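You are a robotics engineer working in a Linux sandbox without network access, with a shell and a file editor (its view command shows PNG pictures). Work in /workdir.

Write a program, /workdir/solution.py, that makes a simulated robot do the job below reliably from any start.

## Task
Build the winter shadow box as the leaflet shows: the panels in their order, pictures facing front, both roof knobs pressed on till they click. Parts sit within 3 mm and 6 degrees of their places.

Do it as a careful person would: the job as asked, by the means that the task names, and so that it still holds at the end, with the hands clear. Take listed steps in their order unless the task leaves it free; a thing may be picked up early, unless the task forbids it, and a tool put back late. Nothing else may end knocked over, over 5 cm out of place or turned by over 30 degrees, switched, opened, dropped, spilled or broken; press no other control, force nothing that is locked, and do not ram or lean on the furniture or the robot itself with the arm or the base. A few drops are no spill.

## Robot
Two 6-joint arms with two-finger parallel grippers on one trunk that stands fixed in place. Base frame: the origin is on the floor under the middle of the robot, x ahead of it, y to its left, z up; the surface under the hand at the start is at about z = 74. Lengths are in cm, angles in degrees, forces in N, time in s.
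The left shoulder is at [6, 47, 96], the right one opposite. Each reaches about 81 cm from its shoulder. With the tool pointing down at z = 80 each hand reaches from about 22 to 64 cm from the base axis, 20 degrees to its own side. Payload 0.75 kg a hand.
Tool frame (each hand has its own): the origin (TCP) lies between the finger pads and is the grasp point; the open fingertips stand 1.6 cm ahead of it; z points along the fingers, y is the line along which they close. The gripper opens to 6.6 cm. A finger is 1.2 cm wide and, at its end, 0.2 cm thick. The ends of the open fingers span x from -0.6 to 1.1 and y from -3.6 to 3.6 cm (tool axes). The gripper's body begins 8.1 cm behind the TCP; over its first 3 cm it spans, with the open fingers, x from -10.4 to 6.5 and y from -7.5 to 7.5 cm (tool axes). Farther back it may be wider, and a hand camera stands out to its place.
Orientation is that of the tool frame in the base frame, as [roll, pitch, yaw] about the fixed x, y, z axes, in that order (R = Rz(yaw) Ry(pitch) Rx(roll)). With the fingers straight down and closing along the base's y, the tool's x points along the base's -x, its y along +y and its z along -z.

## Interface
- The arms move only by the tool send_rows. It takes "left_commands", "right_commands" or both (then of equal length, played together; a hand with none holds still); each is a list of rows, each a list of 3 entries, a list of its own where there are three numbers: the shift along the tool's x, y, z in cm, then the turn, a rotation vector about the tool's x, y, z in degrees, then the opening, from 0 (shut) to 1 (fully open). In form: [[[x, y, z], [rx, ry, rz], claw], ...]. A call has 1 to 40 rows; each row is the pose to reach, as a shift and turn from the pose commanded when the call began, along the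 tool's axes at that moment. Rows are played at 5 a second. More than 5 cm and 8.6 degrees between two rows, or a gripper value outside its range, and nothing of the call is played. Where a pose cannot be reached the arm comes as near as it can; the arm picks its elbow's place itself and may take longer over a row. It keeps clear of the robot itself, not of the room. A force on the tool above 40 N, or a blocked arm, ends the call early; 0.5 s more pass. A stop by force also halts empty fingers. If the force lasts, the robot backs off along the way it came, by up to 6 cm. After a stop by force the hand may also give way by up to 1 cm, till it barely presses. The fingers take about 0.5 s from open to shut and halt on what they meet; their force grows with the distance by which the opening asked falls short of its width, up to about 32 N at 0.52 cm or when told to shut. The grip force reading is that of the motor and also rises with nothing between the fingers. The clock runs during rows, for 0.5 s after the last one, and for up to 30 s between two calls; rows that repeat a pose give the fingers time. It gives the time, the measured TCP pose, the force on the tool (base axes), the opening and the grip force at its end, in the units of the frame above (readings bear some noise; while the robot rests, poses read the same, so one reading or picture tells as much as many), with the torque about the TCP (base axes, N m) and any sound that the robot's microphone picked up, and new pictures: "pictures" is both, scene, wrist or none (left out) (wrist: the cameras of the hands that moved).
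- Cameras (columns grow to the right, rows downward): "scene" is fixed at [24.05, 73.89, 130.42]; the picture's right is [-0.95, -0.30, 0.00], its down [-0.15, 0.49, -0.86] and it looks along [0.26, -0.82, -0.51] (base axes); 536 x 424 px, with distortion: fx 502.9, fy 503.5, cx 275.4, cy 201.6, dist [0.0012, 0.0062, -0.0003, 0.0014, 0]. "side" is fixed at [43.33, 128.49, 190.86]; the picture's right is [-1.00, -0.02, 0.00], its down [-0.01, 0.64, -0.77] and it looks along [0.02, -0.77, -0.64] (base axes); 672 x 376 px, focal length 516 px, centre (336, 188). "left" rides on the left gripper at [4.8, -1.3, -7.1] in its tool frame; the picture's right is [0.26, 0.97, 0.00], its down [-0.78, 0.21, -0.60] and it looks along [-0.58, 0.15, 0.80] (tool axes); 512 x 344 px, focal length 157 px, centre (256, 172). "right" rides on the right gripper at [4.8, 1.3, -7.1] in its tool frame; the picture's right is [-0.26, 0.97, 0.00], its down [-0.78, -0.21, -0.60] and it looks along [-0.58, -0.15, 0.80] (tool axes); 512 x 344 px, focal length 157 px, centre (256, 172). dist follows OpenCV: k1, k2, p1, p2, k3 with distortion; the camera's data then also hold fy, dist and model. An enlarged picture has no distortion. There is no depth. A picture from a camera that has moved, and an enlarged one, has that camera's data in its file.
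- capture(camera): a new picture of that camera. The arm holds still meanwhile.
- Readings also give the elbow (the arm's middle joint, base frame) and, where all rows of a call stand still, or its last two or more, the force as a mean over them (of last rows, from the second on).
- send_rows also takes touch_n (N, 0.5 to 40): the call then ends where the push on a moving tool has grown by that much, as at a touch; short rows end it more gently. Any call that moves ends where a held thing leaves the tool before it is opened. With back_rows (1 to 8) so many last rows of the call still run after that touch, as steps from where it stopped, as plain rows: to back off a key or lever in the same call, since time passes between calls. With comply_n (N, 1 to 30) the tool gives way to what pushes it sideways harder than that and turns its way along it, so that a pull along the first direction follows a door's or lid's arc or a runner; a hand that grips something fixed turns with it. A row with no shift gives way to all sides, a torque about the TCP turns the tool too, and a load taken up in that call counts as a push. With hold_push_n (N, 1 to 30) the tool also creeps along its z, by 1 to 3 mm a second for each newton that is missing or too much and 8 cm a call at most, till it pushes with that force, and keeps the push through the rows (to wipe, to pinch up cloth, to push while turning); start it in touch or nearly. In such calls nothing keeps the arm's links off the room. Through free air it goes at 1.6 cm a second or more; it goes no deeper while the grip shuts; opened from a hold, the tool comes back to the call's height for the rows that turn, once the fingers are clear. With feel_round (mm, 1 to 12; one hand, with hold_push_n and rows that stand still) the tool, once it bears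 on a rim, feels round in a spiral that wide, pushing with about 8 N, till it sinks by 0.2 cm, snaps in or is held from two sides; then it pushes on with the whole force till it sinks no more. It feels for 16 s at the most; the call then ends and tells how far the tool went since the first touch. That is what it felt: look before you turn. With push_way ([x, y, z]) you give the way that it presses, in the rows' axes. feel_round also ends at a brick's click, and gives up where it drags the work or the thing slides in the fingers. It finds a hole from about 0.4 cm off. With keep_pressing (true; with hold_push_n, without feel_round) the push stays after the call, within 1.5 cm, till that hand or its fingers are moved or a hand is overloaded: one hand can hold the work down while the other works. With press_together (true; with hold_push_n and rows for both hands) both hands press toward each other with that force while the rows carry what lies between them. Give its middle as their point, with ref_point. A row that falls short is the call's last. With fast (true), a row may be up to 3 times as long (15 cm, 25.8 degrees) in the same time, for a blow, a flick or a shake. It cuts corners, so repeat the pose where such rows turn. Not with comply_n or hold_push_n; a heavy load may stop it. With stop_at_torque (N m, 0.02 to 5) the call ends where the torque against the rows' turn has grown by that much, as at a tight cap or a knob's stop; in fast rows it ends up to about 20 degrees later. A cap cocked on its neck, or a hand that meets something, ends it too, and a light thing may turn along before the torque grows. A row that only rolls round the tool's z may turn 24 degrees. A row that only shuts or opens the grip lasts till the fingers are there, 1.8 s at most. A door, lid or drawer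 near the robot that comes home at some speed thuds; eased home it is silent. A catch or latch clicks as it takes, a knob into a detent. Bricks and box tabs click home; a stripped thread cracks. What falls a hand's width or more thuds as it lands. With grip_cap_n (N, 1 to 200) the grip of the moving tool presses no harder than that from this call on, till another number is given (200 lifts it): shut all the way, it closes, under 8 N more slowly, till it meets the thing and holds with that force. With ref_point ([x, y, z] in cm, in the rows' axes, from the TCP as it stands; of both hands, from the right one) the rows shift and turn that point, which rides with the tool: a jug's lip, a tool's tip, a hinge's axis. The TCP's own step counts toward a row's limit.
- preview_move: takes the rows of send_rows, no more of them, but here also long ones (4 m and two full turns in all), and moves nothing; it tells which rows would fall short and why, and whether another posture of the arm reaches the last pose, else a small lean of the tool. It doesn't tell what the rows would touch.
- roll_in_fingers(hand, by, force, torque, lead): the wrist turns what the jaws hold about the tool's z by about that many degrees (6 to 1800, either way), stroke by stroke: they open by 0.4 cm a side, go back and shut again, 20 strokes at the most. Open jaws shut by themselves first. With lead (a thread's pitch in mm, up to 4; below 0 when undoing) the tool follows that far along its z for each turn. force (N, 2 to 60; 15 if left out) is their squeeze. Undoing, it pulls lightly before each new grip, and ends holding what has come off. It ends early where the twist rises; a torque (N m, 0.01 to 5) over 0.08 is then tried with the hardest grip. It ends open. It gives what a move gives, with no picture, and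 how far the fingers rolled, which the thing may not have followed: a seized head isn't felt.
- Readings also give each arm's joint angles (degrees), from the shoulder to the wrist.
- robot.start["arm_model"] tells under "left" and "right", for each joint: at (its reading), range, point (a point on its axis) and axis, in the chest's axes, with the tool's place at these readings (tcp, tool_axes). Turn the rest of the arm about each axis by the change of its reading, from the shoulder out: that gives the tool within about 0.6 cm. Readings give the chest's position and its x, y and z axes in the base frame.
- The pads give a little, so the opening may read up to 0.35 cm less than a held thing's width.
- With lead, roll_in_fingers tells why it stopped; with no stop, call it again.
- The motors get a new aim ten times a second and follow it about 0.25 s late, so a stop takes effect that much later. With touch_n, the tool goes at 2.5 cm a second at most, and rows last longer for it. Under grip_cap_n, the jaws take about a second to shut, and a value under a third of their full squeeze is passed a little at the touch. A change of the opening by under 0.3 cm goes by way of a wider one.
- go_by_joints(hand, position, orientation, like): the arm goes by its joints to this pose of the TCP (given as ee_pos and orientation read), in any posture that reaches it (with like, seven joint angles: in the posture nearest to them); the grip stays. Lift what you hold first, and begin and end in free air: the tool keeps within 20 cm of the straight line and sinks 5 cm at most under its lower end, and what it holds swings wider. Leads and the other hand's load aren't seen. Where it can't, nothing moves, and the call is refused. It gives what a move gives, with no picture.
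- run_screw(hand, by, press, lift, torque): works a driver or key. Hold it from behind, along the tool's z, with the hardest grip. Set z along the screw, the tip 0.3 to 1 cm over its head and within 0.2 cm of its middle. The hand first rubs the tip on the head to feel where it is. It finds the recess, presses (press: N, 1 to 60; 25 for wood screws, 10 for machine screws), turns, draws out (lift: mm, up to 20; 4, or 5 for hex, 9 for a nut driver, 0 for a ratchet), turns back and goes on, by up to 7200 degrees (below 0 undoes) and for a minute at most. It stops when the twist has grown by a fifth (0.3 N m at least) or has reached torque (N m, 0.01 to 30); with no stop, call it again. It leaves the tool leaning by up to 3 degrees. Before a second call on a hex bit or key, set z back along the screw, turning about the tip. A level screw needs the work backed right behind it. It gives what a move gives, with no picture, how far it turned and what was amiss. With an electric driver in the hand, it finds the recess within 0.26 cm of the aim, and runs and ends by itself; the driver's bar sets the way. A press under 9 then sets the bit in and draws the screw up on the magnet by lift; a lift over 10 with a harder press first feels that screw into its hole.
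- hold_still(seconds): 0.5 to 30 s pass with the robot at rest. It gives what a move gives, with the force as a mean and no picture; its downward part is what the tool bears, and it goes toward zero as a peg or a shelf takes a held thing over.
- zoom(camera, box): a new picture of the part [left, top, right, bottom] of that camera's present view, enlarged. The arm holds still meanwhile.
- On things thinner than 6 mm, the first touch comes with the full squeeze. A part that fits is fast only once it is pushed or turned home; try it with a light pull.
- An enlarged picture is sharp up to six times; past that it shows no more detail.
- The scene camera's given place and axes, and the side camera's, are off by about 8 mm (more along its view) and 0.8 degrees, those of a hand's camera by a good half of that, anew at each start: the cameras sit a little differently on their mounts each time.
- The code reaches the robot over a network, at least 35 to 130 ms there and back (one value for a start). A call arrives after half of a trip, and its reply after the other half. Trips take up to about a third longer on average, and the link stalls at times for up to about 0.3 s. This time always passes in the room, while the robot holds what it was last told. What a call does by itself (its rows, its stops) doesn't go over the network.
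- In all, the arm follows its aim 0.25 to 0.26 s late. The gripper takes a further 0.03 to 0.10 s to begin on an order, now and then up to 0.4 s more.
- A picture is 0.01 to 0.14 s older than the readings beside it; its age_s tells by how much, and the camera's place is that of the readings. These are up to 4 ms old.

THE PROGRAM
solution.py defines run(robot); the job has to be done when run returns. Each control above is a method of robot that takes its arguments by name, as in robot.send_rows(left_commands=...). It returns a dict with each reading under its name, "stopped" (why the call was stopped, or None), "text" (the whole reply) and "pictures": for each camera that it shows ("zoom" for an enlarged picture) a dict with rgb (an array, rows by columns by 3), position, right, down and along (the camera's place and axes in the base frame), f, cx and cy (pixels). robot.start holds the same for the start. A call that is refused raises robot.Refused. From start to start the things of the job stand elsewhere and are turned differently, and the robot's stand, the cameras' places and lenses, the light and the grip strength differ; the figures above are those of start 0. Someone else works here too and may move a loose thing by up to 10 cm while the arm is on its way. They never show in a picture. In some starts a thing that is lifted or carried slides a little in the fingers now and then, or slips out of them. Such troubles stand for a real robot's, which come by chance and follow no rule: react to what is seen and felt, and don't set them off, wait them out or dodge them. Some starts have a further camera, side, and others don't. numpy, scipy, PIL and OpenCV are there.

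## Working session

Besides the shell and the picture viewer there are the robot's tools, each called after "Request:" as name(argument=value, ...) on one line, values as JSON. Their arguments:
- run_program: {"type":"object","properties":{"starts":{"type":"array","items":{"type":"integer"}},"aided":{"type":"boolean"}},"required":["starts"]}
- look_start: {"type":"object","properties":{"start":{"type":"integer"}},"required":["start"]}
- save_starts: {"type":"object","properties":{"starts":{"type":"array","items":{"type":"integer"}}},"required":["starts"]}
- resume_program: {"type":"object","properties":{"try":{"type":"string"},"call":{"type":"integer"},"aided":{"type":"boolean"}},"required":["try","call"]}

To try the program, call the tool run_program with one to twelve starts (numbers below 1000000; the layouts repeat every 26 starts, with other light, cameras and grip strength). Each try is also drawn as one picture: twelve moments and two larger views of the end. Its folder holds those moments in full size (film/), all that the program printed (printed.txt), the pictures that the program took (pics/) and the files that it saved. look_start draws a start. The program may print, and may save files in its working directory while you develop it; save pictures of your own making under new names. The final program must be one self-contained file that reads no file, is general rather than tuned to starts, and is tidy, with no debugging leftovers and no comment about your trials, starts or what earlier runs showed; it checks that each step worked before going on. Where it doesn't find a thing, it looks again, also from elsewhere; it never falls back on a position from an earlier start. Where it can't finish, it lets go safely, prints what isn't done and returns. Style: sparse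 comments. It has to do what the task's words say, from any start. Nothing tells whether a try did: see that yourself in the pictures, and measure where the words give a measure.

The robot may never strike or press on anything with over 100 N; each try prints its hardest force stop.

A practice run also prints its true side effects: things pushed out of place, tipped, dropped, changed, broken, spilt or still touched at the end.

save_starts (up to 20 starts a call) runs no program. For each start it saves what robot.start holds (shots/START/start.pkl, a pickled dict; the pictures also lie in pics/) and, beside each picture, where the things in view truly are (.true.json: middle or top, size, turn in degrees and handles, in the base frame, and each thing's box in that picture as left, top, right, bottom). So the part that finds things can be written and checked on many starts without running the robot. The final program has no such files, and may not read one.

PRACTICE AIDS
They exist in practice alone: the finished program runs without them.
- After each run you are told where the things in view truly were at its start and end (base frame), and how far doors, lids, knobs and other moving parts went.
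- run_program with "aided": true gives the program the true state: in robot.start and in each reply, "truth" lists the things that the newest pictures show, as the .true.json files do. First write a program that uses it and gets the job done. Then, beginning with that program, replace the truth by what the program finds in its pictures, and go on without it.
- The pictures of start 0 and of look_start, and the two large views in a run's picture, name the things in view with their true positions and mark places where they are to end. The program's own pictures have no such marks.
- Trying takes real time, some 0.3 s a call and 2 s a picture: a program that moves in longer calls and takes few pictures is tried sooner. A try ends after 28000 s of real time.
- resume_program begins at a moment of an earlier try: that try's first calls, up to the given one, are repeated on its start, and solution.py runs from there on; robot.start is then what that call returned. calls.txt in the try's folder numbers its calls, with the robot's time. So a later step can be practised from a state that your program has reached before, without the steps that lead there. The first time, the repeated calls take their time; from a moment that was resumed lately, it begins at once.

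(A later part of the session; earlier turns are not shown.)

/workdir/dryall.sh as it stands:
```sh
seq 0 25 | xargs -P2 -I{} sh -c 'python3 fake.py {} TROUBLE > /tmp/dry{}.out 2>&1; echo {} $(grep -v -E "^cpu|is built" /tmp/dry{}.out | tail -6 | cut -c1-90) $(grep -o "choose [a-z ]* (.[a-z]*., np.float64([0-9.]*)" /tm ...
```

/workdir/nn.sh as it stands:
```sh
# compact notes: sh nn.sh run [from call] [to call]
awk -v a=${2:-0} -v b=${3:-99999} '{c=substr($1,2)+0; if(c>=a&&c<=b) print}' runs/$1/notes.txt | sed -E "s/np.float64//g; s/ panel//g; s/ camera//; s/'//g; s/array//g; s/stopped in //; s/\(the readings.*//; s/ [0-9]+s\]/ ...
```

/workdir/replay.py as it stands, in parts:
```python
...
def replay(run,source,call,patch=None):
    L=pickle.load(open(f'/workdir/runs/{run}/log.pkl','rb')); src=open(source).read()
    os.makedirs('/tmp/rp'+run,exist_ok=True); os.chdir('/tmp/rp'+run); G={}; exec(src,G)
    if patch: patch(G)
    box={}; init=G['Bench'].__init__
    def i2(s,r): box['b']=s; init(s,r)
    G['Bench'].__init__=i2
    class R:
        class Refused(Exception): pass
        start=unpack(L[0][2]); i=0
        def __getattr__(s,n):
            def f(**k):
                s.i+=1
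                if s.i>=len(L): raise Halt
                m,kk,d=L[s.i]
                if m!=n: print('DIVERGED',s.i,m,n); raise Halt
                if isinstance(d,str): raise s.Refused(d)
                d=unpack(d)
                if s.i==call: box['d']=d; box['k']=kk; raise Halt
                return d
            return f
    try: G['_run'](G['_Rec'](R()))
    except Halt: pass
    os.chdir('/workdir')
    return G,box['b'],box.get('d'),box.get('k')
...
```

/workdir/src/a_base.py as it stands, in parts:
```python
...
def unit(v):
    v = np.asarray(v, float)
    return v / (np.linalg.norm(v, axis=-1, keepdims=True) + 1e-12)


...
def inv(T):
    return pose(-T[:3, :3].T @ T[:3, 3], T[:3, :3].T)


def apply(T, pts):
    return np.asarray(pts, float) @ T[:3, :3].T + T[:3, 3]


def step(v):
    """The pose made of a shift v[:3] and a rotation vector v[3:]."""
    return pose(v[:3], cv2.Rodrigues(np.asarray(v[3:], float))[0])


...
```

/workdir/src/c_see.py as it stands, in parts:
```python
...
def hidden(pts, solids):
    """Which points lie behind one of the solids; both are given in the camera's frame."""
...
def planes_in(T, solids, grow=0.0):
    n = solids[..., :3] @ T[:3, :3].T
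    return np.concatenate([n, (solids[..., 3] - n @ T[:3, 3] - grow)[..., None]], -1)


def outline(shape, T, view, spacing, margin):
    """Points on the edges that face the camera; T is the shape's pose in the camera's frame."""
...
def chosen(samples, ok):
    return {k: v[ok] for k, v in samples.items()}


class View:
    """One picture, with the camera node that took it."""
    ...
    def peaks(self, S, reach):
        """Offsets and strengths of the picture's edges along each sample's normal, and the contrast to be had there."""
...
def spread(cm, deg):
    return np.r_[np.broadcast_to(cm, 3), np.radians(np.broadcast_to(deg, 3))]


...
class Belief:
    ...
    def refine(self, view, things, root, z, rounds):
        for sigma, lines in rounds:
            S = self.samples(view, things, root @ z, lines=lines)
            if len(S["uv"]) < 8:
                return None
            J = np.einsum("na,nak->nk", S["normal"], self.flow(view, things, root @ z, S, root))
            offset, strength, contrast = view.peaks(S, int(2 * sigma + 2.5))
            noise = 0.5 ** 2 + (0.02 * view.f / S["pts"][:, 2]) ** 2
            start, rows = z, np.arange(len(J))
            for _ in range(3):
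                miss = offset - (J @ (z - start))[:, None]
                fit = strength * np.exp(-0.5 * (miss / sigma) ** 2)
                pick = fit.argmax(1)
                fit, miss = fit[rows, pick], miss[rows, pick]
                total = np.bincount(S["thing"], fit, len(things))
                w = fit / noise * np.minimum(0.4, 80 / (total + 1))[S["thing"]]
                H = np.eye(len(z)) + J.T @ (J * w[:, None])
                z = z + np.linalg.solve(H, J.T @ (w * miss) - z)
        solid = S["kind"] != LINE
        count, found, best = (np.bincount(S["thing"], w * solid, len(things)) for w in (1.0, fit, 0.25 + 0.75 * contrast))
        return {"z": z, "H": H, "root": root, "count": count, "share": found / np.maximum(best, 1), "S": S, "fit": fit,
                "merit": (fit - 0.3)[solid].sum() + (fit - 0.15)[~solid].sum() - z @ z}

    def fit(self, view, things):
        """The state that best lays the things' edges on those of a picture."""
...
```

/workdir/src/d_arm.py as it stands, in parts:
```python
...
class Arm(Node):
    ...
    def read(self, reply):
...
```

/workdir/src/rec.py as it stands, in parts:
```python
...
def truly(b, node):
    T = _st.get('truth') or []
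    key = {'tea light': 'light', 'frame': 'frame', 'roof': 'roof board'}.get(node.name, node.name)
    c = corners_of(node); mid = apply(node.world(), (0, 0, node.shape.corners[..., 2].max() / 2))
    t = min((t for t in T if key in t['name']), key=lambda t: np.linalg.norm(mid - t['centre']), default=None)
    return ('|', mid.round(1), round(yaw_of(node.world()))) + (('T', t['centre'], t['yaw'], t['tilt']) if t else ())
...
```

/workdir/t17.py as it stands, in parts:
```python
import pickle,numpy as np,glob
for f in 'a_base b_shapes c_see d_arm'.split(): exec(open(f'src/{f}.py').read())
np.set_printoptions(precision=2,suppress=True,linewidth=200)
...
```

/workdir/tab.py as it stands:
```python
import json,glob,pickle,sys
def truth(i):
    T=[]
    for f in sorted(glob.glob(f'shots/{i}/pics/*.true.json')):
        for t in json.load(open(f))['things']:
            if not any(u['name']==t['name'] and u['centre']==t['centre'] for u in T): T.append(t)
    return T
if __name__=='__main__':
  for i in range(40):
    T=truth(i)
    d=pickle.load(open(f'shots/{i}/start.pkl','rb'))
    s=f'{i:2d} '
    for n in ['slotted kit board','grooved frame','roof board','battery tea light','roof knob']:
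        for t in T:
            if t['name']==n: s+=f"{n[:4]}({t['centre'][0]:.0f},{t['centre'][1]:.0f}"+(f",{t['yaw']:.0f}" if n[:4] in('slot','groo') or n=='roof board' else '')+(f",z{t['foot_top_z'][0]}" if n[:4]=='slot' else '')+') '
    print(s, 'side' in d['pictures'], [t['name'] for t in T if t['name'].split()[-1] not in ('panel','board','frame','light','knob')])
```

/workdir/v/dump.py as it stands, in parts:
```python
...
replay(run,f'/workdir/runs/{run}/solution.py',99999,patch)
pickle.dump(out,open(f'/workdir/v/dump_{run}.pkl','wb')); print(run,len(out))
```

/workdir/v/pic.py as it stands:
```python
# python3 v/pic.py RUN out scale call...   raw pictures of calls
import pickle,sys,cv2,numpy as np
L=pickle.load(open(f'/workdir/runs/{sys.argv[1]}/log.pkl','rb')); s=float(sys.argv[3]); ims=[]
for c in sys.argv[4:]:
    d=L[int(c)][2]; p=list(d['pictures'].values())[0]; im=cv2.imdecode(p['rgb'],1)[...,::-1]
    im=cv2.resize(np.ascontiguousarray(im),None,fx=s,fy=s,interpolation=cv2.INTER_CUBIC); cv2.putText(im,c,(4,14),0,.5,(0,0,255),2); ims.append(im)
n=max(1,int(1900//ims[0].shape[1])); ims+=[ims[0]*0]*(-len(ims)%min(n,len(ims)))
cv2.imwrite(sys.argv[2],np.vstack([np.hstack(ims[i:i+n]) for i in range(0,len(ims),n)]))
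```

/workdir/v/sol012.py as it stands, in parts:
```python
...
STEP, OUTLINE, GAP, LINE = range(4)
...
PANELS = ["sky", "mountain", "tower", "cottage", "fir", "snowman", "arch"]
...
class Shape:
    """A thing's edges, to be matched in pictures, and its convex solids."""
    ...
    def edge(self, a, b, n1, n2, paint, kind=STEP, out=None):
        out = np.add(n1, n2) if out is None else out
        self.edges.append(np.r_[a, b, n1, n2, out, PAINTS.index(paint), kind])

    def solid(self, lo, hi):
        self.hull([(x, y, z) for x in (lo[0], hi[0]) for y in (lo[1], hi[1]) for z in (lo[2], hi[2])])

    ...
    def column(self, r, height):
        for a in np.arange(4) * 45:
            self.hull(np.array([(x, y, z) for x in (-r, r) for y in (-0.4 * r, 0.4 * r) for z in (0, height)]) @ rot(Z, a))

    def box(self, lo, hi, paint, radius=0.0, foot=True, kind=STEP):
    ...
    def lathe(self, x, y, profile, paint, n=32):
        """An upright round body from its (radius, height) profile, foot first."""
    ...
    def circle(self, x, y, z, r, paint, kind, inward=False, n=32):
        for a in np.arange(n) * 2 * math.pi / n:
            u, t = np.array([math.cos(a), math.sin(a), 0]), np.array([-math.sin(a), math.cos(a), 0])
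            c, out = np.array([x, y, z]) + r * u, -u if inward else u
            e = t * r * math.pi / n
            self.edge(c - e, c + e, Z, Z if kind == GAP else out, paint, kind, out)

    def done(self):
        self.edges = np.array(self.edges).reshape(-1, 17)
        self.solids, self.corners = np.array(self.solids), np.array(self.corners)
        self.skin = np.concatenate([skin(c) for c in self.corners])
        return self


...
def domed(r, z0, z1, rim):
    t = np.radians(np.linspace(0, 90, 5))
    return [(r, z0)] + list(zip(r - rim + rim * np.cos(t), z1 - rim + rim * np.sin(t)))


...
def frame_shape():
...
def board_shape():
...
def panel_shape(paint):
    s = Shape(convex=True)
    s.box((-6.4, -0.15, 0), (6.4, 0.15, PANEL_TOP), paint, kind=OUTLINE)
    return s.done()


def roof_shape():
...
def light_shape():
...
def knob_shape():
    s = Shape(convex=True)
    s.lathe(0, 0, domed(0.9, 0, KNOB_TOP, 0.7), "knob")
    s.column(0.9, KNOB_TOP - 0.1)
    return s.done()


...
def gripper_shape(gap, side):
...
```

```bash
cd /workdir && cat > v/cal.py <<'E'
import sys,pickle,numpy as np,cv2
src=''.join(open(f'/workdir/src/{n}.py').read() for n in 'a_base b_shapes c_see'.split()); exec(src)
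np.set_printoptions(precision=3,suppress=True,linewidth=200)
def frame_p(p):
    s, top, slit, flare, FLOOR = Shape(), p['top'], p['slit'], p['flare'], 1.6
    GR=p['g0']+p['pitch']*np.arange(3,-4,-1)
    s.box((-8, -9.2, p['bot']), (8, 9.2, FLOOR), "wood", 0.12)
    for k in (1, -1):
        rib, wall, n = p['rib'] * k, p['wall'] * k, -k * X
        m=len(s.edges); s.box((wall, p['y0'], FLOOR), (p['out'] * k, p['y1'], top), "wood", foot=False)
        s.edges = [e for e in s.edges if not np.allclose((e[0], e[3]), wall)]
        s.solid((rib, p['y0']+.1, FLOOR), (wall, p['y1']-.1, top - 0.5))
        for y in GR:
            for d in (1, -1):
                slope = unit(Z - d * Y)
                s.edge((rib, y + d * slit, FLOOR), (rib, y + d * slit, top - 0.5), n, n, "wood", GAP, -d * Y)
                s.edge((rib, y + d * flare, top), (wall, y + d * flare, top), Z, slope, "wood")
                s.edge((rib, y + d * slit, top - 0.5), (rib, y + d * flare, top), n, slope, "wood")
            s.edge((wall, y - flare, top), (wall, y + flare, top), Z, n, "wood")
        for y0, y1 in zip(GR[1:], GR):
            s.edge((rib, y0 + flare, top), (rib, y1 - flare, top), Z, n, "wood")
        for x, facing in ((rib, n), (p['out'] * k, -n)):
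            s.edge((x, p['y0'], FLOOR), (x, p['y1'], FLOOR), facing, facing, "wood", STEP, -Z)
        for y, facing in ((p['y0'], -Y), (p['y1'], Y)):
            s.edge((rib, y, FLOOR), (rib, y, top - 0.5), n, facing, "wood")
    for x in (-p['px'],p['px']):
        s.lathe(x, p['py'], [(p['pr'], top), (p['pr'], p['pt'] - 0.2), (p['pr']-.12, p['pt'])], "wood", 16)
        s.solid((x - 0.2, p['py'] - 0.2, top), (x + 0.2, p['py'] + 0.2, p['pt'] - 0.1))
    for x in (-p['rx'],p['rx']):
        s.circle(x, p['ry'], p['rt'], p['ro'], "brass", OUTLINE)
        s.circle(x, p['ry'], p['rt'], p['ri'], "brass", OUTLINE, True)
    return s.done()
def light_p(p):
    s = Shape(convex=True)
    s.lathe(0, 0, domed(1.85, p['bot'], 1.7, p['rim']), "wax")
    s.lathe(0, 0, [(p['r0'], 2.0), (p['r1'], 2.4), (p['r2'], 2.8), (p['r3'], 3.3), (0.1, p['top'])], "flame", 12)
    s.column(1.85, 1.7); s.solid((-0.35, -0.35, 1.7), (0.35, 0.35, 3.6)); return s.done()
def roof_p(p):
    s = Shape()
    s.box((-8, -6.6, p['bot']), (8, 6.6, .45), "wood")
    s.box((-p['hx'], -p['hy'], .45), (p['hx'], p['hy'], p['ht']), "wood", 0.3, foot=False)
    for x in (-p['px'],p['px']): s.circle(x, 0, .45, p['r'], "wood", GAP, True, 16)
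    return s.done()
def knob_p(p):
    s = Shape(convex=True); s.lathe(0, 0, domed(0.9, 0, p['top'], p['rim']), "knob"); s.column(0.9, 1.9); return s.done()
what=sys.argv[1]
make,p={'frame':(frame_p,dict(bot=0,top=11.72,slit=.165,flare=.465,g0=-2.6,pitch=1.8,rib=5.9,wall=6.5,out=7.7,y0=-9,y1=3.8,px=7.1,py=-2.6,pr=.3,pt=13.4,rx=4,ry=6.5,rt=2.1,ro=2.25,ri=1.93)),
 'tea light':(light_p,dict(bot=0,rim=.1,r0=.3,r1=.45,r2=.45,r3=.3,top=3.65)),'roof':(roof_p,dict(bot=0,hx=2.8,hy=.75,ht=2.3,px=7.1,r=.37)),'knob':(knob_p,dict(top=2,rim=.7))}[what]
shapes={'board':board_shape(),'frame':frame_shape(),'roof':roof_shape(),'tea light':light_shape(),'knob':knob_shape(),**{n+' panel':panel_shape(n) for n in PANELS}}
items=[]
for run in sys.argv[2:]:
    L=pickle.load(open(f'/workdir/runs/{run}/log.pkl','rb')); D=pickle.load(open(f'/workdir/v/dump_{run}.pkl','rb'))
    if what=='frame': D=[d for i,d in enumerate(D) if d['call']<70 or d['call']>480 and i%2==0 or i%7==0]
    for d in D:
        for i,(name,T,share,parent) in enumerate(d['nodes']):
            if name==what and share and share>.65 and T[2,3]<45:
                if what=='tea light' and (d['world']@T)[2,3]>75.3 and (d['world']@T)[2,3]<76.8: continue
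                pic=dict(L[d['call']][2]['pictures']['zoom']); pic['rgb']=cv2.imdecode(pic['rgb'],1)
                blocks=[planes_in(U,shapes[n].solids,.03) for j,(n,U,_,_) in enumerate(d['nodes']) if j!=i]+[planes_in(U,gripper_shape(round(max(g,0),2),s).solids,.2) for s,g,U in d['arms']]
                blocks=np.concatenate(blocks); blocks=blocks[blocks[...,3].max(1)>1.2]
                items.append([View(pic,None),T,blocks,run])
    del L
print(len(items))
keys=list(p)
for it in range(4):
    shape=make(p); dE=[(make({**p,k:p[k]+1e-3}).edges[:,:6]-shape.edges[:,:6])/1e-3 for k in keys]
    A={r:np.zeros((len(keys),)*2) for r in sys.argv[2:]}; b={r:np.zeros(len(keys)) for r in sys.argv[2:]}; keep=[]; tot=[]
    for item in items:
        view,T,blocks,run=item
        S=outline(shape,T,view,3,-5)
        S=chosen(S,~hidden(S['pts'],blocks if shape.convex else np.concatenate([blocks,planes_in(T,shape.solids,-.04)])))
        if len(S['uv'])<20: continue
        P=S['pts']; g=np.concatenate([np.broadcast_to(np.eye(2),(len(P),2,2)),-P[:,:2,None]/P[:,2:,None]],2)*(view.f/P[:,2:,None]); g=np.einsum('na,nak->nk',S['normal'],g)@T[:3,:3]
        loc=apply(inv(T),P); J=np.c_[g,np.cross(loc,g)]
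        e=shape.edges[S['edge']]; f=np.clip(((loc-e[:,:3])*(e[:,3:6]-e[:,:3])).sum(1)/(((e[:,3:6]-e[:,:3])**2).sum(1)+1e-12),0,1)[:,None]
        K=np.stack([(g*(d[S['edge'],:3]*(1-f)+d[S['edge'],3:]*f)).sum(1) for d in dE],1)
        off,st,_=view.peaks(S,6); fit=st*np.exp(-.5*(off/2.2)**2); k=fit.argmax(1); r=np.arange(len(k)); fit,miss=fit[r,k],off[r,k]; tot.append(fit.mean())
        w=fit/(.25+(.02*view.f/P[:,2])**2)*.2
        H=J.T@(J*w[:,None])+np.diag(1/spread(.3,1.5)**2); C=J.T@(K*w[:,None]); Hi=np.linalg.inv(H); u=J.T@(w*miss)
        A[run]+=K.T@(K*w[:,None])-C.T@Hi@C; b[run]+=K.T@(w*miss)-C.T@Hi@u; keep.append((item,Hi,u,C))
    I=np.eye(len(keys))/.3**2; dp=np.linalg.solve(sum(A.values())+I,sum(b.values()))
    for item,Hi,u,C in keep: item[1]=item[1]@step(Hi@(u-C@dp))
    per={r:np.linalg.solve(A[r]+I,b[r]) for r in A}; sd=np.sqrt(np.diag(np.linalg.inv(sum(A.values())+I)))
    old=dict(p); p={k:p[k]+d for k,d in zip(keys,dp)}; print(np.mean(tot))
for i,k in enumerate(keys): print(k,round(p[k],3),'+-',round(sd[i],3),[round(old[k]+per[r][i],2) for r in per])
E
for w in frame "tea light" roof knob; do echo == $w; python3 v/cal.py "$w" 014_start15 014_start16 2>&1 | sed 's/np.float64//g'; done
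```

```text
== frame
168
0.8452050754291894
0.8511619497540068
0.8520542405126216
0.8520175381250672
bot -0.022 +- 0.006 [(-0.02), (-0.02)]
top 11.728 +- 0.004 [(11.73), (11.73)]
slit 0.162 +- 0.001 [(0.16), (0.16)]
flare 0.456 +- 0.001 [(0.46), (0.46)]
g0 -2.617 +- 0.003 [(-2.61), (-2.62)]
pitch 1.807 +- 0.001 [(1.81), (1.81)]
rib 5.924 +- 0.002 [(5.92), (5.92)]
wall 6.542 +- 0.003 [(6.55), (6.53)]
out 7.719 +- 0.002 [(7.72), (7.71)]
y0 -9.034 +- 0.005 [(-9.02), (-9.04)]
y1 3.806 +- 0.003 [(3.81), (3.8)]
px 7.122 +- 0.004 [(7.13), (7.12)]
py -2.611 +- 0.005 [(-2.6), (-2.62)]
pr 0.294 +- 0.002 [(0.29), (0.29)]
pt 13.371 +- 0.009 [(13.38), (13.36)]
rx 4.017 +- 0.004 [(4.02), (4.01)]
ry 6.538 +- 0.004 [(6.55), (6.52)]
rt 2.084 +- 0.009 [(2.09), (2.08)]
ro 2.274 +- 0.004 [(2.28), (2.27)]
ri 1.904 +- 0.005 [(1.9), (1.92)]
== tea light
29
0.7731268722826752
0.8023039795307743
0.49953503124711035
0.52561142027052
bot 0.042 +- 0.01 [(0.04), (0.05)]
rim 0.001 +- 0.003 [(-0.0), (0.0)]
r0 0.383 +- 0.007 [(0.38), (0.38)]
r1 0.427 +- 0.006 [(0.44), (0.42)]
r2 0.395 +- 0.007 [(0.4), (0.39)]
r3 0.226 +- 0.01 [(0.23), (0.22)]
top 3.576 +- 0.021 [(3.58), (3.57)]
== roof
75
0.9040024303441417
0.9097976912597511
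0.9108235062269981
0.9101568587535741
bot 0.009 +- 0.003 [(0.01), (0.1)]
hx 2.801 +- 0.006 [(2.8), (2.77)]
hy 0.775 +- 0.006 [(0.78), (0.83)]
ht 2.28 +- 0.005 [(2.28), (2.28)]
px 7.101 +- 0.006 [(7.1), (7.08)]
r 0.378 +- 0.004 [(0.38), (0.4)]
== knob
50
0.8682905154892488
0.8908826879746404
0.8924238113655678
0.8905605567631629
top 1.927 +- 0.024 [(1.93), (1.91)]
rim 0.566 +- 0.043 [(0.56), (0.66)]
```

```bash
cd /workdir && cat v/b.py; python3 - <<'E'
import pickle,numpy as np
for run,calls in (('014_start3',(79,91,123,127,148,160,205,209)),):
    L=pickle.load(open(f'/workdir/runs/{run}/log.pkl','rb'))
    for c in calls:
        d=L[c][2]
        if 'left_joint angles' in d:
            a=d['left_joint angles']; print(c,np.round([-a[0],a[1]-78.7,a[3]-11.3,-a[4],a[5],-a[6]]),d['left_ee_pos'],d['left_orientation'])
E
for s in 5 8; do echo == $s; W=200 sh nn.sh 014_start$s | grep -v "cand\|^[0-9 ]* fit\|  *look\|sunk\|align\|sink" | head -70; done
```

```text
import pickle,sys,numpy as np
L=pickle.load(open(f'runs/{sys.argv[1]}/log.pkl','rb')); h=sys.argv[2]
for i in range(int(sys.argv[3]),int(sys.argv[4])+1):
    n,k,d=L[i]
    if isinstance(d,str) or h+'_ee_pos' not in d: print(i,n); continue
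    r=k.get(h+'_commands'); print(i,n,d['time'],len(r or []),r and np.round(r[-1][0],1),{a:b for a,b in k.items() if 'comm' not in a},d[h+'_ee_pos'],d[h+'_force'],d[h+'_finger_gap'],d[h+'_gripper_force'],d.get('heard',''),d['stopped'] or '')
79 [-52. -31.  50.  -5.  77. 141.] [36.65, 4.36, 82.0] [-179.7, 7.8, -12.4]
91 [-53. -30.  55.  -4.  70. 140.] [35.95, 4.59, 78.54] [-179.6, 6.5, -11.7]
123 [-50. -16.  31. -13.  96. 142.] [36.09, 4.73, 78.69] [-177.8, 23.8, -10.4]
127 [-50. -16.  30. -12.  96. 142.] [36.04, 4.8, 78.76] [-177.0, 23.9, -10.5]
148 [-52. -34.  56.   3.  79. 128.] [37.42, 9.29, 81.74] [-168.8, 4.8, 0.1]
160 [-53. -31.  57.  -5.  69. 139.] [35.56, 5.14, 78.9] [-179.8, 7.2, -9.7]
205 [-49. -12.  23. -16. 102. 140.] [35.98, 4.85, 79.16] [-176.9, 28.2, -8.3]
209 [-49. -12.  23. -16. 103. 140.] [36.05, 5.03, 79.46] [-176.4, 28.4, -7.9]
== 5
 0 CHECKPOINT
 4 fingers left dict_values .966290174208334 4.64 -1.28 -6.69 
 7 fingers left dict_values .9732868866184378 4.65 -1.27 -6.69 
 11 fingers right dict_values .8871754894801798 4.8 1.32 -7.62 
 14 fingers right dict_values .967808465070421 4.81 1.34 -7.62 
 16 found board | 53.5 -16.2 75.3 -93 T 55.3 -15.4 75.1 -91.0 0 
 16 slots 42. 44. 44. 32. 0. 0. 0. 4 0 6 2 1 3 5 .96 .91 1. .98 0. 0. 0. .06 .05 .01 .01 0. 0. 0. 
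 16 found tea light | 40.3 17.6 76.3 0 T 40.8 17.8 76.4 -60.0 0 
 16 found tea light | 67.1 -9.7 76.4 0 T 68.6 -8.4 76.4 16.0 0 
 18 slots 73. 88. 88. 32. 44. 44. 44. 4 0 6 2 3 1 5 .98 .81 .98 .98 1. .98 1. .05 .05 .01 .01 0. .03 .03 
 18 found knob | 43.6 -35.8 75.6 0 T 45.8 -35.7 75.6 -2.0 0 
 18 found knob | 41.3 -43. 75.6 0 T 43.7 -43.0 75.6 57.0 0 
 20 found frame | 53.5 -15.6 81.4 -92 T 49.8 -15.0 81.3 89.0 0 
 34 found roof | 54.4 -56.5 75.7 139 T 55.9 -56.1 75.6 139.0 3 
 42 TROUBLE the right arm cannot reach
 46 fingers left dict_values .9806124962681183 4.65 -1.26 -6.69 
 49 fingers left dict_values .9683062905966542 4.65 -1.27 -6.69 
 53 fingers right dict_values .8847345689984252 4.84 1.32 -7.61 
 56 fingers right dict_values .9402651088592306 4.84 1.32 -7.61 
 58 found board | 54.2 -15.7 75.5 -91 T 55.3 -15.4 75.1 -91.0 0 
 58 slots 105. 130. 131. 59. 88. 88. 88. 4 0 6 2 3 1 5 .98 .79 .98 .99 1. .98 1. .05 .05 .01 .02 0. .03 .03 
 58 found frame | 48.7 -15.3 81.4 88 T 49.8 -15.0 81.3 89.0 0 
 58 found roof | 54.7 -56.8 75.4 139 T 55.9 -56.1 75.6 139.0 3 
 58 found knob | 44.5 -36.1 75.7 0 T 45.8 -35.7 75.6 -2.0 0 
 58 found knob | 42.4 -43.3 75.7 0 T 43.7 -43.0 75.6 57.0 0 
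 60 found tea light | 39.9 17.6 76.5 0 T 40.8 17.8 76.4 -60.0 0 
 60 found tea light | 67.6 -8.8 76.6 0 T 68.6 -8.4 76.4 16.0 0 
 68 TROUBLE the right arm cannot reach
 72 fingers left dict_values .974936204924916 4.65 -1.26 -6.69 
 75 fingers left dict_values .9684073497406984 4.65 -1.26 -6.69 
 79 fingers right dict_values .9064253715867259 4.85 1.32 -7.6 
 82 fingers right dict_values .9403707259943007 4.85 1.32 -7.6 
 84 found board | 54.2 -15.8 75.5 -91 T 55.3 -15.4 75.1 -91.0 0 
 84 slots 139. 172. 174. 88. 132. 132. 132. 4 0 6 2 3 1 5 .99 .77 .98 .99 .99 .98 1. .05 .05 .01 .02 0. .03 .04 
 84 found frame | 48.7 -15.3 81.4 88 T 49.8 -15.0 81.3 89.0 0 
 84 found roof | 54.7 -56.9 75.4 139 T 55.9 -56.1 75.6 139.0 3 
 84 found knob | 44.5 -36.1 75.7 0 T 45.8 -35.7 75.6 -2.0 0 
 84 found knob | 42.4 -43.4 75.7 0 T 43.7 -43.0 75.6 57.0 0 
 86 found tea light | 39.9 17.6 76.6 0 T 40.8 17.8 76.4 -60.0 0 
 86 found tea light | 67.6 -8.9 76.6 0 T 68.6 -8.4 76.4 16.0 0 
 94 TROUBLE the right arm cannot reach
 98 fingers left dict_values .9713696450688742 4.65 -1.26 -6.69 
 101 fingers left dict_values .9719949511264968 4.65 -1.26 -6.69 
 105 fingers right dict_values .9226528303954976 4.86 1.32 -7.6 
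 108 fingers right dict_values .9457546919861017 4.86 1.33 -7.6 
 110 found board | 54.1 -15.8 75.5 -91 T 55.3 -15.4 75.1 -91.0 0 
 110 slots 173. 214. 217. 121. 176. 176. 176. 4 0 6 2 3 1 5 .99 .76 .98 .99 .99 .98 1. .05 .05 .01 .02 0. .03 .04 
 110 found frame | 48.7 -15.3 81.4 88 T 49.8 -15.0 81.3 89.0 0 
 110 found roof | 54.7 -56.8 75.4 139 T 55.9 -56.1 75.6 139.0 3 
 110 found knob | 44.5 -36.1 75.7 0 T 45.8 -35.7 75.6 -2.0 0 
 110 found knob | 42.3 -43.4 75.7 0 T 43.7 -43.0 75.6 57.0 0 
 112 found tea light | 39.9 17.6 76.5 0 T 40.8 17.8 76.4 -60.0 0 
 112 found tea light | 67.5 -8.9 76.6 0 T 68.6 -8.4 76.4 16.0 0 
 120 TROUBLE the right arm cannot reach
 124 fingers left dict_values .9728011146068166 4.65 -1.26 -6.69 
 127 fingers left dict_values .9762121458261168 4.65 -1.26 -6.69 
 131 fingers right dict_values .8923754692972805 4.87 1.33 -7.59 
 134 fingers right dict_values .9351779156664545 4.87 1.33 -7.59 
 136 found board | 54.1 -15.8 75.5 -91 T 55.3 -15.4 75.1 -91.0 0 
 136 slots 205. 256. 260. 150. 220. 220. 220. 4 0 6 2 3 1 5 .99 .76 .98 .99 .99 .98 1. .05 .05 .01 .02 0. .03 .04 
 136 found frame | 48.7 -15.3 81.4 88 T 49.8 -15.0 81.3 89.0 0 
 136 found roof | 54.7 -56.8 75.4 139 T 55.9 -56.1 75.6 139.0 3 
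 136 found knob | 44.5 -36.1 75.7 0 T 45.8 -35.7 75.6 -2.0 0 
 136 found knob | 42.3 -43.3 75.7 0 T 43.7 -43.0 75.6 57.0 0 
 138 found tea light | 39.9 17.6 76.5 0 T 40.8 17.8 76.4 -60.0 0 
 138 found tea light | 67.5 -8.9 76.6 0 T 68.6 -8.4 76.4 16.0 0 
 146 TROUBLE the right arm cannot reach
== 8
 0 CHECKPOINT
 4 fingers left dict_values .9357890550266991 5.06 -1.19 -7.69 
 7 fingers left dict_values .9452588459658958 5.07 -1.24 -7.7 
 11 fingers right dict_values .959772868962194 5.65 1.33 -7.87 
 14 fingers right dict_values .9523673067456947 5.67 1.34 -7.88 
 16 found board | 55.3 -2.1 75.3 -89 T 66.4 -42.3 75.7 -64.0 3 
 16 slots 44. 44. 44. 29. 0. 2. 9. 4 0 6 2 3 1 5 .96 .98 1. .96 0. .84 1. .05 .02 .01 .02 0. .02 .06 
 16 found tea light | 44. 26.6 76.3 0 T 44.5 26.7 76.4 -169.0 0 
 16 found tea light | 65.6 30.8 76.3 0 T 66.2 30.5 76.4 -175.0 0 
 18 slots 44. 50. 57. 46. 44. 46. 53. 4 0 6 2 3 1 5 .96 .98 .94 .97 .99 .92 1. .05 .02 .02 .02 0. .02 .03 
 18 found knob | 45.1 -29.2 75.5 0 T 45.0 -29.0 75.6 90.0 0 
 18 found knob | 45.1 -21.1 75.5 0 T 45.0 -21.0 75.6 90.0 0 
 22 found frame | 41.9 -10.1 81.3 -133 T 38.4 -6.5 81.1 47.0 2 
 22 found roof | 66.7 -42.5 75.4 116 T 66.4 -42.3 75.7 -64.0 3 
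 32 CHECKPOINT
 32 frame way 2.61 3.43 2.37 2.34 
 32 CHECKPOINT
 32 frame way 2.61 3.43 2.37 2.34 
 32 CHECKPOINT
 32 frame way 2.61 3.43 2.37 2.34 
 32 choose frame right .0 6.8 -3.42 9.44 0. .26 -.97 0 57. -50. 83. -18. 60. -69. 
 32 carry 13 30. -0. -90
 39 reach frame .06 -.05 0. 
 40 gap 1.79 1.23 4. 6.88 21.1
 41 carried .58 .03 -1.3 .13 -1.47 .22 -2. -2.2 -13.5 1.79
 42 carried .26 -.08 -.51 -.25 -.78 -.01 -1.6 -1. -13.1 1.83
 43 carried .11 -.08 -.07 -.26 -.23 -.07 11.2 16.6 -9. 1.87
 44 carried -.08 .05 .31 .01 .25 .16 -6.6 -17.2 -6. 1.87
 45 carried -.14 .24 -.11 .01 .25 -.4 6.4 19.6 -8.2 1.83
 46 carried -.06 -.05 .09 .17 -.03 .57 5.7 17.1 -9.7 1.83
 47 carried -.03 -.05 .04 -.05 .06 .09 5.8 17. -8.6 1.83
 53 frame | 29.9 -0. 80.7 -91 T 24.9 .0 80.7 89.0 0 
 53 CHECKPOINT
 53 choose tea light left 2.1 -.12 -.15 2.46 -.09 -.11 -.99 0 -25. -44. 87. -10. 48. 111. 
 60 reach tea light -.07 .05 -.02 
 61 gap 3.55 4.65 -2.14 6.76 21.1
 62 rise 2.6 -.37 .3 1.87 -2.6 .5 -7.5 3.55
 63 rise 2.6 -.32 .2 2.61 -3. 0. -7.8 3.55
 64 watch 25 35 34
 105 placed tea light -.4 -.18 -1.8 -2.2 5.54 -1.16 | 36.1 4.1 75.8 -77 T 36.4 4.0 75.8 129.0 0 | 29.7 -0. 80.8 -91 T 24.9 .0 80.7 89.0 0 
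 105 TROUBLE the tea light does not sit in its ring
 105 choose tea light None
 105 choose tea light None
 105 TROUBLE the tea light cannot be reached
 105 choose tea light None
 105 choose tea light None
 105 TROUBLE the tea light cannot be reached
 105 choose tea light None
 105 choose tea light None
 105 TROUBLE the tea light cannot be reached
 105 choose tea light None
 105 choose tea light None
 105 TROUBLE the tea light cannot be reached
```

```bash
cd /workdir && cat tf.py; cat fake.py; cat dryall.sh; W=200 sh nn.sh 014_start8 16 22 | grep "frame"; W=200 sh nn.sh 014_start5 16 22 | grep "frame"; python3 v/pic.py 014_start8 v/m.png 1.2 16 18 20 22 37 53
```

```text
# offline test of the finder on the survey runs: python3 tf.py RUN [order]
import sys,pickle,os,time,numpy as np
from replay import unpack
from tab import truth
run=sys.argv[1]; L=pickle.load(open(f'runs/{run}/log.pkl','rb')); T=truth(int(run.split('start')[1])%26)
src=open('solution.py').read(); D='/tmp/tf'+run; os.makedirs(D,exist_ok=True); os.chdir(D); G={}; exec(src,G)
class R: start=unpack(L[0][2])
b=G['Finder'](R); G['_st']['truth']=T; b.belief.quiet=1; views=[]; last=None
for i,(n,k,d) in enumerate(L[1:],1):
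    d=unpack(d)
    if n=='send_rows':
        last=d
        if not views:
            for a in b.arms: a.read(d)
    elif k['box'][0]!=116 or k['box'][1]!=0:
        a=b.left if k['camera']=='left' else b.right; b.belief.match(b.taken(a,d['pictures']['zoom']),[a],.7)
    else: views.append((i,last,k,d))
order=[int(x) for x in sys.argv[2].split(',')] if len(sys.argv)>2 else [0,3,1,4,2,5,6,8,7,9,10,12,11,13]
t0=time.process_time()
for c,j in enumerate(order):
    i,last,k,d=views[j]; G['_st']['call']=j
    for a in b.arms: a.read(last)
    a=b.left if k['camera']=='left' else b.right; v=b.taken(a,d['pictures']['zoom']); b.scan(v)
    b.belief.quiet=0
    if b.board.known: b.belief.fit(v,[n for n in b.things if n not in b.sought])
    b.belief.quiet=1
    if not b.sought: break
out=[]
for n in b.things:
    if n in b.sought: out.append(n.name+' NOT FOUND'); continue
    key={'tea light':'light','roof':'roof board','board':'kit board'}.get(n.name,n.name); c=G['apply'](n.world(),(0,0,n.shape.corners[...,2].max()/2))
    ts=[t for t in T if key in t['name']]
    if not ts: continue
    t=min(ts,key=lambda t:np.linalg.norm(c-t['centre'])); e=np.linalg.norm((c-t['centre'])[:2]); y=G['wrap'](G['yaw_of'](n.world())-t['yaw'])
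    if n is b.roof: y=G['wrap'](2*y)/2
    if n in b.lights+b.knobs: y=0
    out.append('%s %.1f'%(n.name[:4],e)+(' YAW %.0f'%y if abs(y)>3 else ''))
print(run,'views',c+1,'cpu %.0f'%(time.process_time()-t0),'; '.join(out))
# kinematic dry run without pictures: checks the planning code
import pickle,sys,os,numpy as np,time
D='/tmp/dry'+sys.argv[1]; os.makedirs(D,exist_ok=True)
from tab import truth
st=int(sys.argv[1]); start=pickle.load(open(f'shots/{st}/start.pkl','rb')); start['truth']=truth(st)
src=open('solution.py').read(); os.chdir(D); G={}; exec(src,G); globals().update({k:v for k,v in G.items() if not k.startswith('__')})
class Fake:
    class Refused(Exception): pass
    def __init__(s):
        s.start=start; s.r={k:v for k,v in start.items() if k!='truth'}; s.r['pictures']={}; s.C={h:tool_reading(start,h) for h in SIDE}; s.q={h:None for h in SIDE}
    def send_rows(s,**k):
        for h,sd in SIDE.items():
            rows=k.get(h+'_commands')
            if not rows: continue
            assert len(rows)<=40; prev=np.eye(4)
            for a in rows:
                T=step(np.r_[a[0],np.radians(a[1])]); d=apart(prev,T); assert d[0]<5 and d[1]<8.6,d; prev=T
            s.C[h]=T=s.C[h]@prev; q=joints_for(np.array([6,47*sd,96.]),T,np.array([-.7*sd,-1,1,0,1,0])); q=np.degrees(q)
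            s.r=dict(s.r); s.r[h+'_ee_pos']=T[:3,3].tolist(); s.r[h+'_orientation']=Rotation.from_matrix(T[:3,:3]).as_euler('xyz',degrees=True).tolist()
            s.r[h+'_joint angles']=[-sd*q[0],q[1]+78.7,0,q[2]+11.3,-sd*q[3],q[4],-sd*q[5]]; s.r[h+'_finger_gap']=6.6*a[2] or G.get('W',.13);s.r['heard']='snap' if G.get('W')==1.7 else ''; s.r['time']+=.2*len(rows)+.5
        return s.r
    def capture(s,**k): return s.r
    zoom=capture
exec(open('/workdir/src/x_truth.py').read(),G)
G['Finder'].survey=lambda s:G['from_truth'](s,start['truth'])
G['Bench'].look=lambda s,a,p=None,m=1:{n:1 for n in s.things}
_take=G['Hands'].take
def take(s,t,a,g):
    G['W']={'frame':1.78,'tea light':3.6,'knob':1.7,'roof':1.45 if g.gap<6 else 5.55}.get(t.name,.13); _take(s,t,a,g)
G['Hands'].take=take
G['run'](Fake())
print(''.join(l.replace('array','').replace('np.float64','').replace(' ','').replace('\n','')[:170]+'\n' for l in open('notes.txt') if any(w in l for w in sys.argv[2:])))
seq 0 25 | xargs -P2 -I{} sh -c 'python3 fake.py {} TROUBLE > /tmp/dry{}.out 2>&1; echo {} $(grep -v -E "^cpu|is built" /tmp/dry{}.out | tail -6 | cut -c1-90) $(grep -o "choose [a-z ]* (.[a-z]*., np.float64([0-9.]*)" /tmp/dry{}/notes.txt | sed "s/.*(//; s/)//" | sort -n | tail -1)' | tr '\n' ';'
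 16 cand frame .095 77.6 41.6 296. 
 16 cand frame .094 78.8 14. 72. 
 16 cand frame .091 60.8 28.4 280. 
 16 cand frame .09 47.6 27.2 0. 
 16 cand frame .089 78.8 26. 88. 
 16 fit frame 77.6 41.6 296. 107. .08 -36.6
 16 fit frame 78.8 14. 72. 200. .14 -46.2
 16 fit frame 60.8 28.4 280. 361. .11 -74.6
 16 fit frame 47.6 27.2 0. 371. .13 -65.4
 16 fit frame 78.8 26. 88. 205. .21 -24.6
 18 cand frame .183 76.4 -17.2 96. 
 18 cand frame .156 78.8 -17.2 280. 
 18 cand frame .129 78.8 -29.2 88. 
 18 cand frame .116 72.8 -19.6 104. 
 18 cand frame .116 78.8 -29.2 264. 
 18 fit frame 76.4 -17.2 96. 233. .2 -28.6
 18 fit frame 78.8 -17.2 280. 227. .21 -32.7
 18 fit frame 78.8 -29.2 88. 192. .23 -20.6
 18 fit frame 72.8 -19.6 104. 189. .25 -35.4
 18 fit frame 78.8 -29.2 264. 233. .2 -32.6
 20 cand frame .127 76.4 12.8 72. 
 20 cand frame .12 76.4 12.8 256. 
 20 cand frame .115 69.2 14. 80. 
 20 cand frame .114 72.8 14. 72. 
 20 cand frame .11 77.6 -10. 240. 
 20 fit frame 76.4 12.8 72. 206. .18 -27.1
 20 fit frame 76.4 12.8 256. 324. .15 -56.4
 20 fit frame 69.2 14. 80. 290. .17 -41.6
 20 fit frame 72.8 14. 72. 223. .15 -38.6
 20 fit frame 77.6 -10. 240. 177. .18 -25.4
 22 cand frame .201 78.8 -17.2 264. 
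 22 cand frame .193 75.2 -17.2 88. 
 22 cand frame .172 75.2 -17.2 264. 
 22 cand frame .166 71.6 -16. 80. 
 22 cand frame .126 41.6 -10. 224. 
 22 fit frame 78.8 -17.2 264. 290. .16 -45.2
 22 fit frame 75.2 -17.2 88. 211. .15 -42.5
 22 fit frame 75.2 -17.2 264. 235. .14 -44.1
 22 fit frame 71.6 -16. 80. 119. .23 -30.1
 22 fit frame 41.6 -10. 224. 410. .65 138.9
 22 found frame | 41.9 -10.1 81.3 -133 T 38.4 -6.5 81.1 47.0 2 
 16 cand frame .134 50. 28.4 264. 
 16 cand frame .128 53.6 28.4 264. 
 16 cand frame .128 50. 28.4 88. 
 16 cand frame .128 60.8 16.4 272. 
 16 cand frame .128 60.8 28.4 272. 
 16 fit frame 50. 28.4 264. 379. .22 -44.7
 16 fit frame 53.6 28.4 264. 350. .21 -43.8
 16 fit frame 50. 28.4 88. 373. .2 -53.0
 16 fit frame 60.8 16.4 272. 398. .21 -55.6
 16 fit frame 60.8 28.4 272. 320. .2 -46.1
 18 cand frame .182 74. -28. 80. 
 18 cand frame .178 78.8 -29.2 264. 
 18 cand frame .172 70.4 -38.8 56. 
 18 cand frame .167 74. -41.2 248. 
 18 cand frame .166 75.2 -28. 264. 
 18 fit frame 74. -28. 80. 308. .21 -44.4
 18 fit frame 78.8 -29.2 264. 304. .19 -38.4
 18 fit frame 70.4 -38.8 56. 176. .17 -43.4
 18 fit frame 74. -41.2 248. 84. .41 -17.0
 18 fit frame 75.2 -28. 264. 327. .18 -46.4
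 20 cand frame .128 69.2 4.4 72. 
 20 cand frame .122 77.6 3.2 264. 
 20 cand frame .116 53.6 -14.8 272. 
 20 cand frame .115 72.8 3.2 72. 
 20 cand frame .111 72.8 3.2 264. 
 20 fit frame 69.2 4.4 72. 344. .14 -70.9
 20 fit frame 77.6 3.2 264. 253. .17 -37.2
 20 fit frame 53.6 -14.8 272. 463. .81 230.0
 20 fit frame 72.8 3.2 72. 342. .11 -70.8
 20 fit frame 72.8 3.2 264. 359. .12 -70.6
 20 found frame | 53.5 -15.6 81.4 -92 T 49.8 -15.0 81.3 89.0 0 
 22 look right {board .91 frame .66 sky .72 mountain .92 tower .89 cottage .96 fir .83 arch .87 tea light .79} 
```

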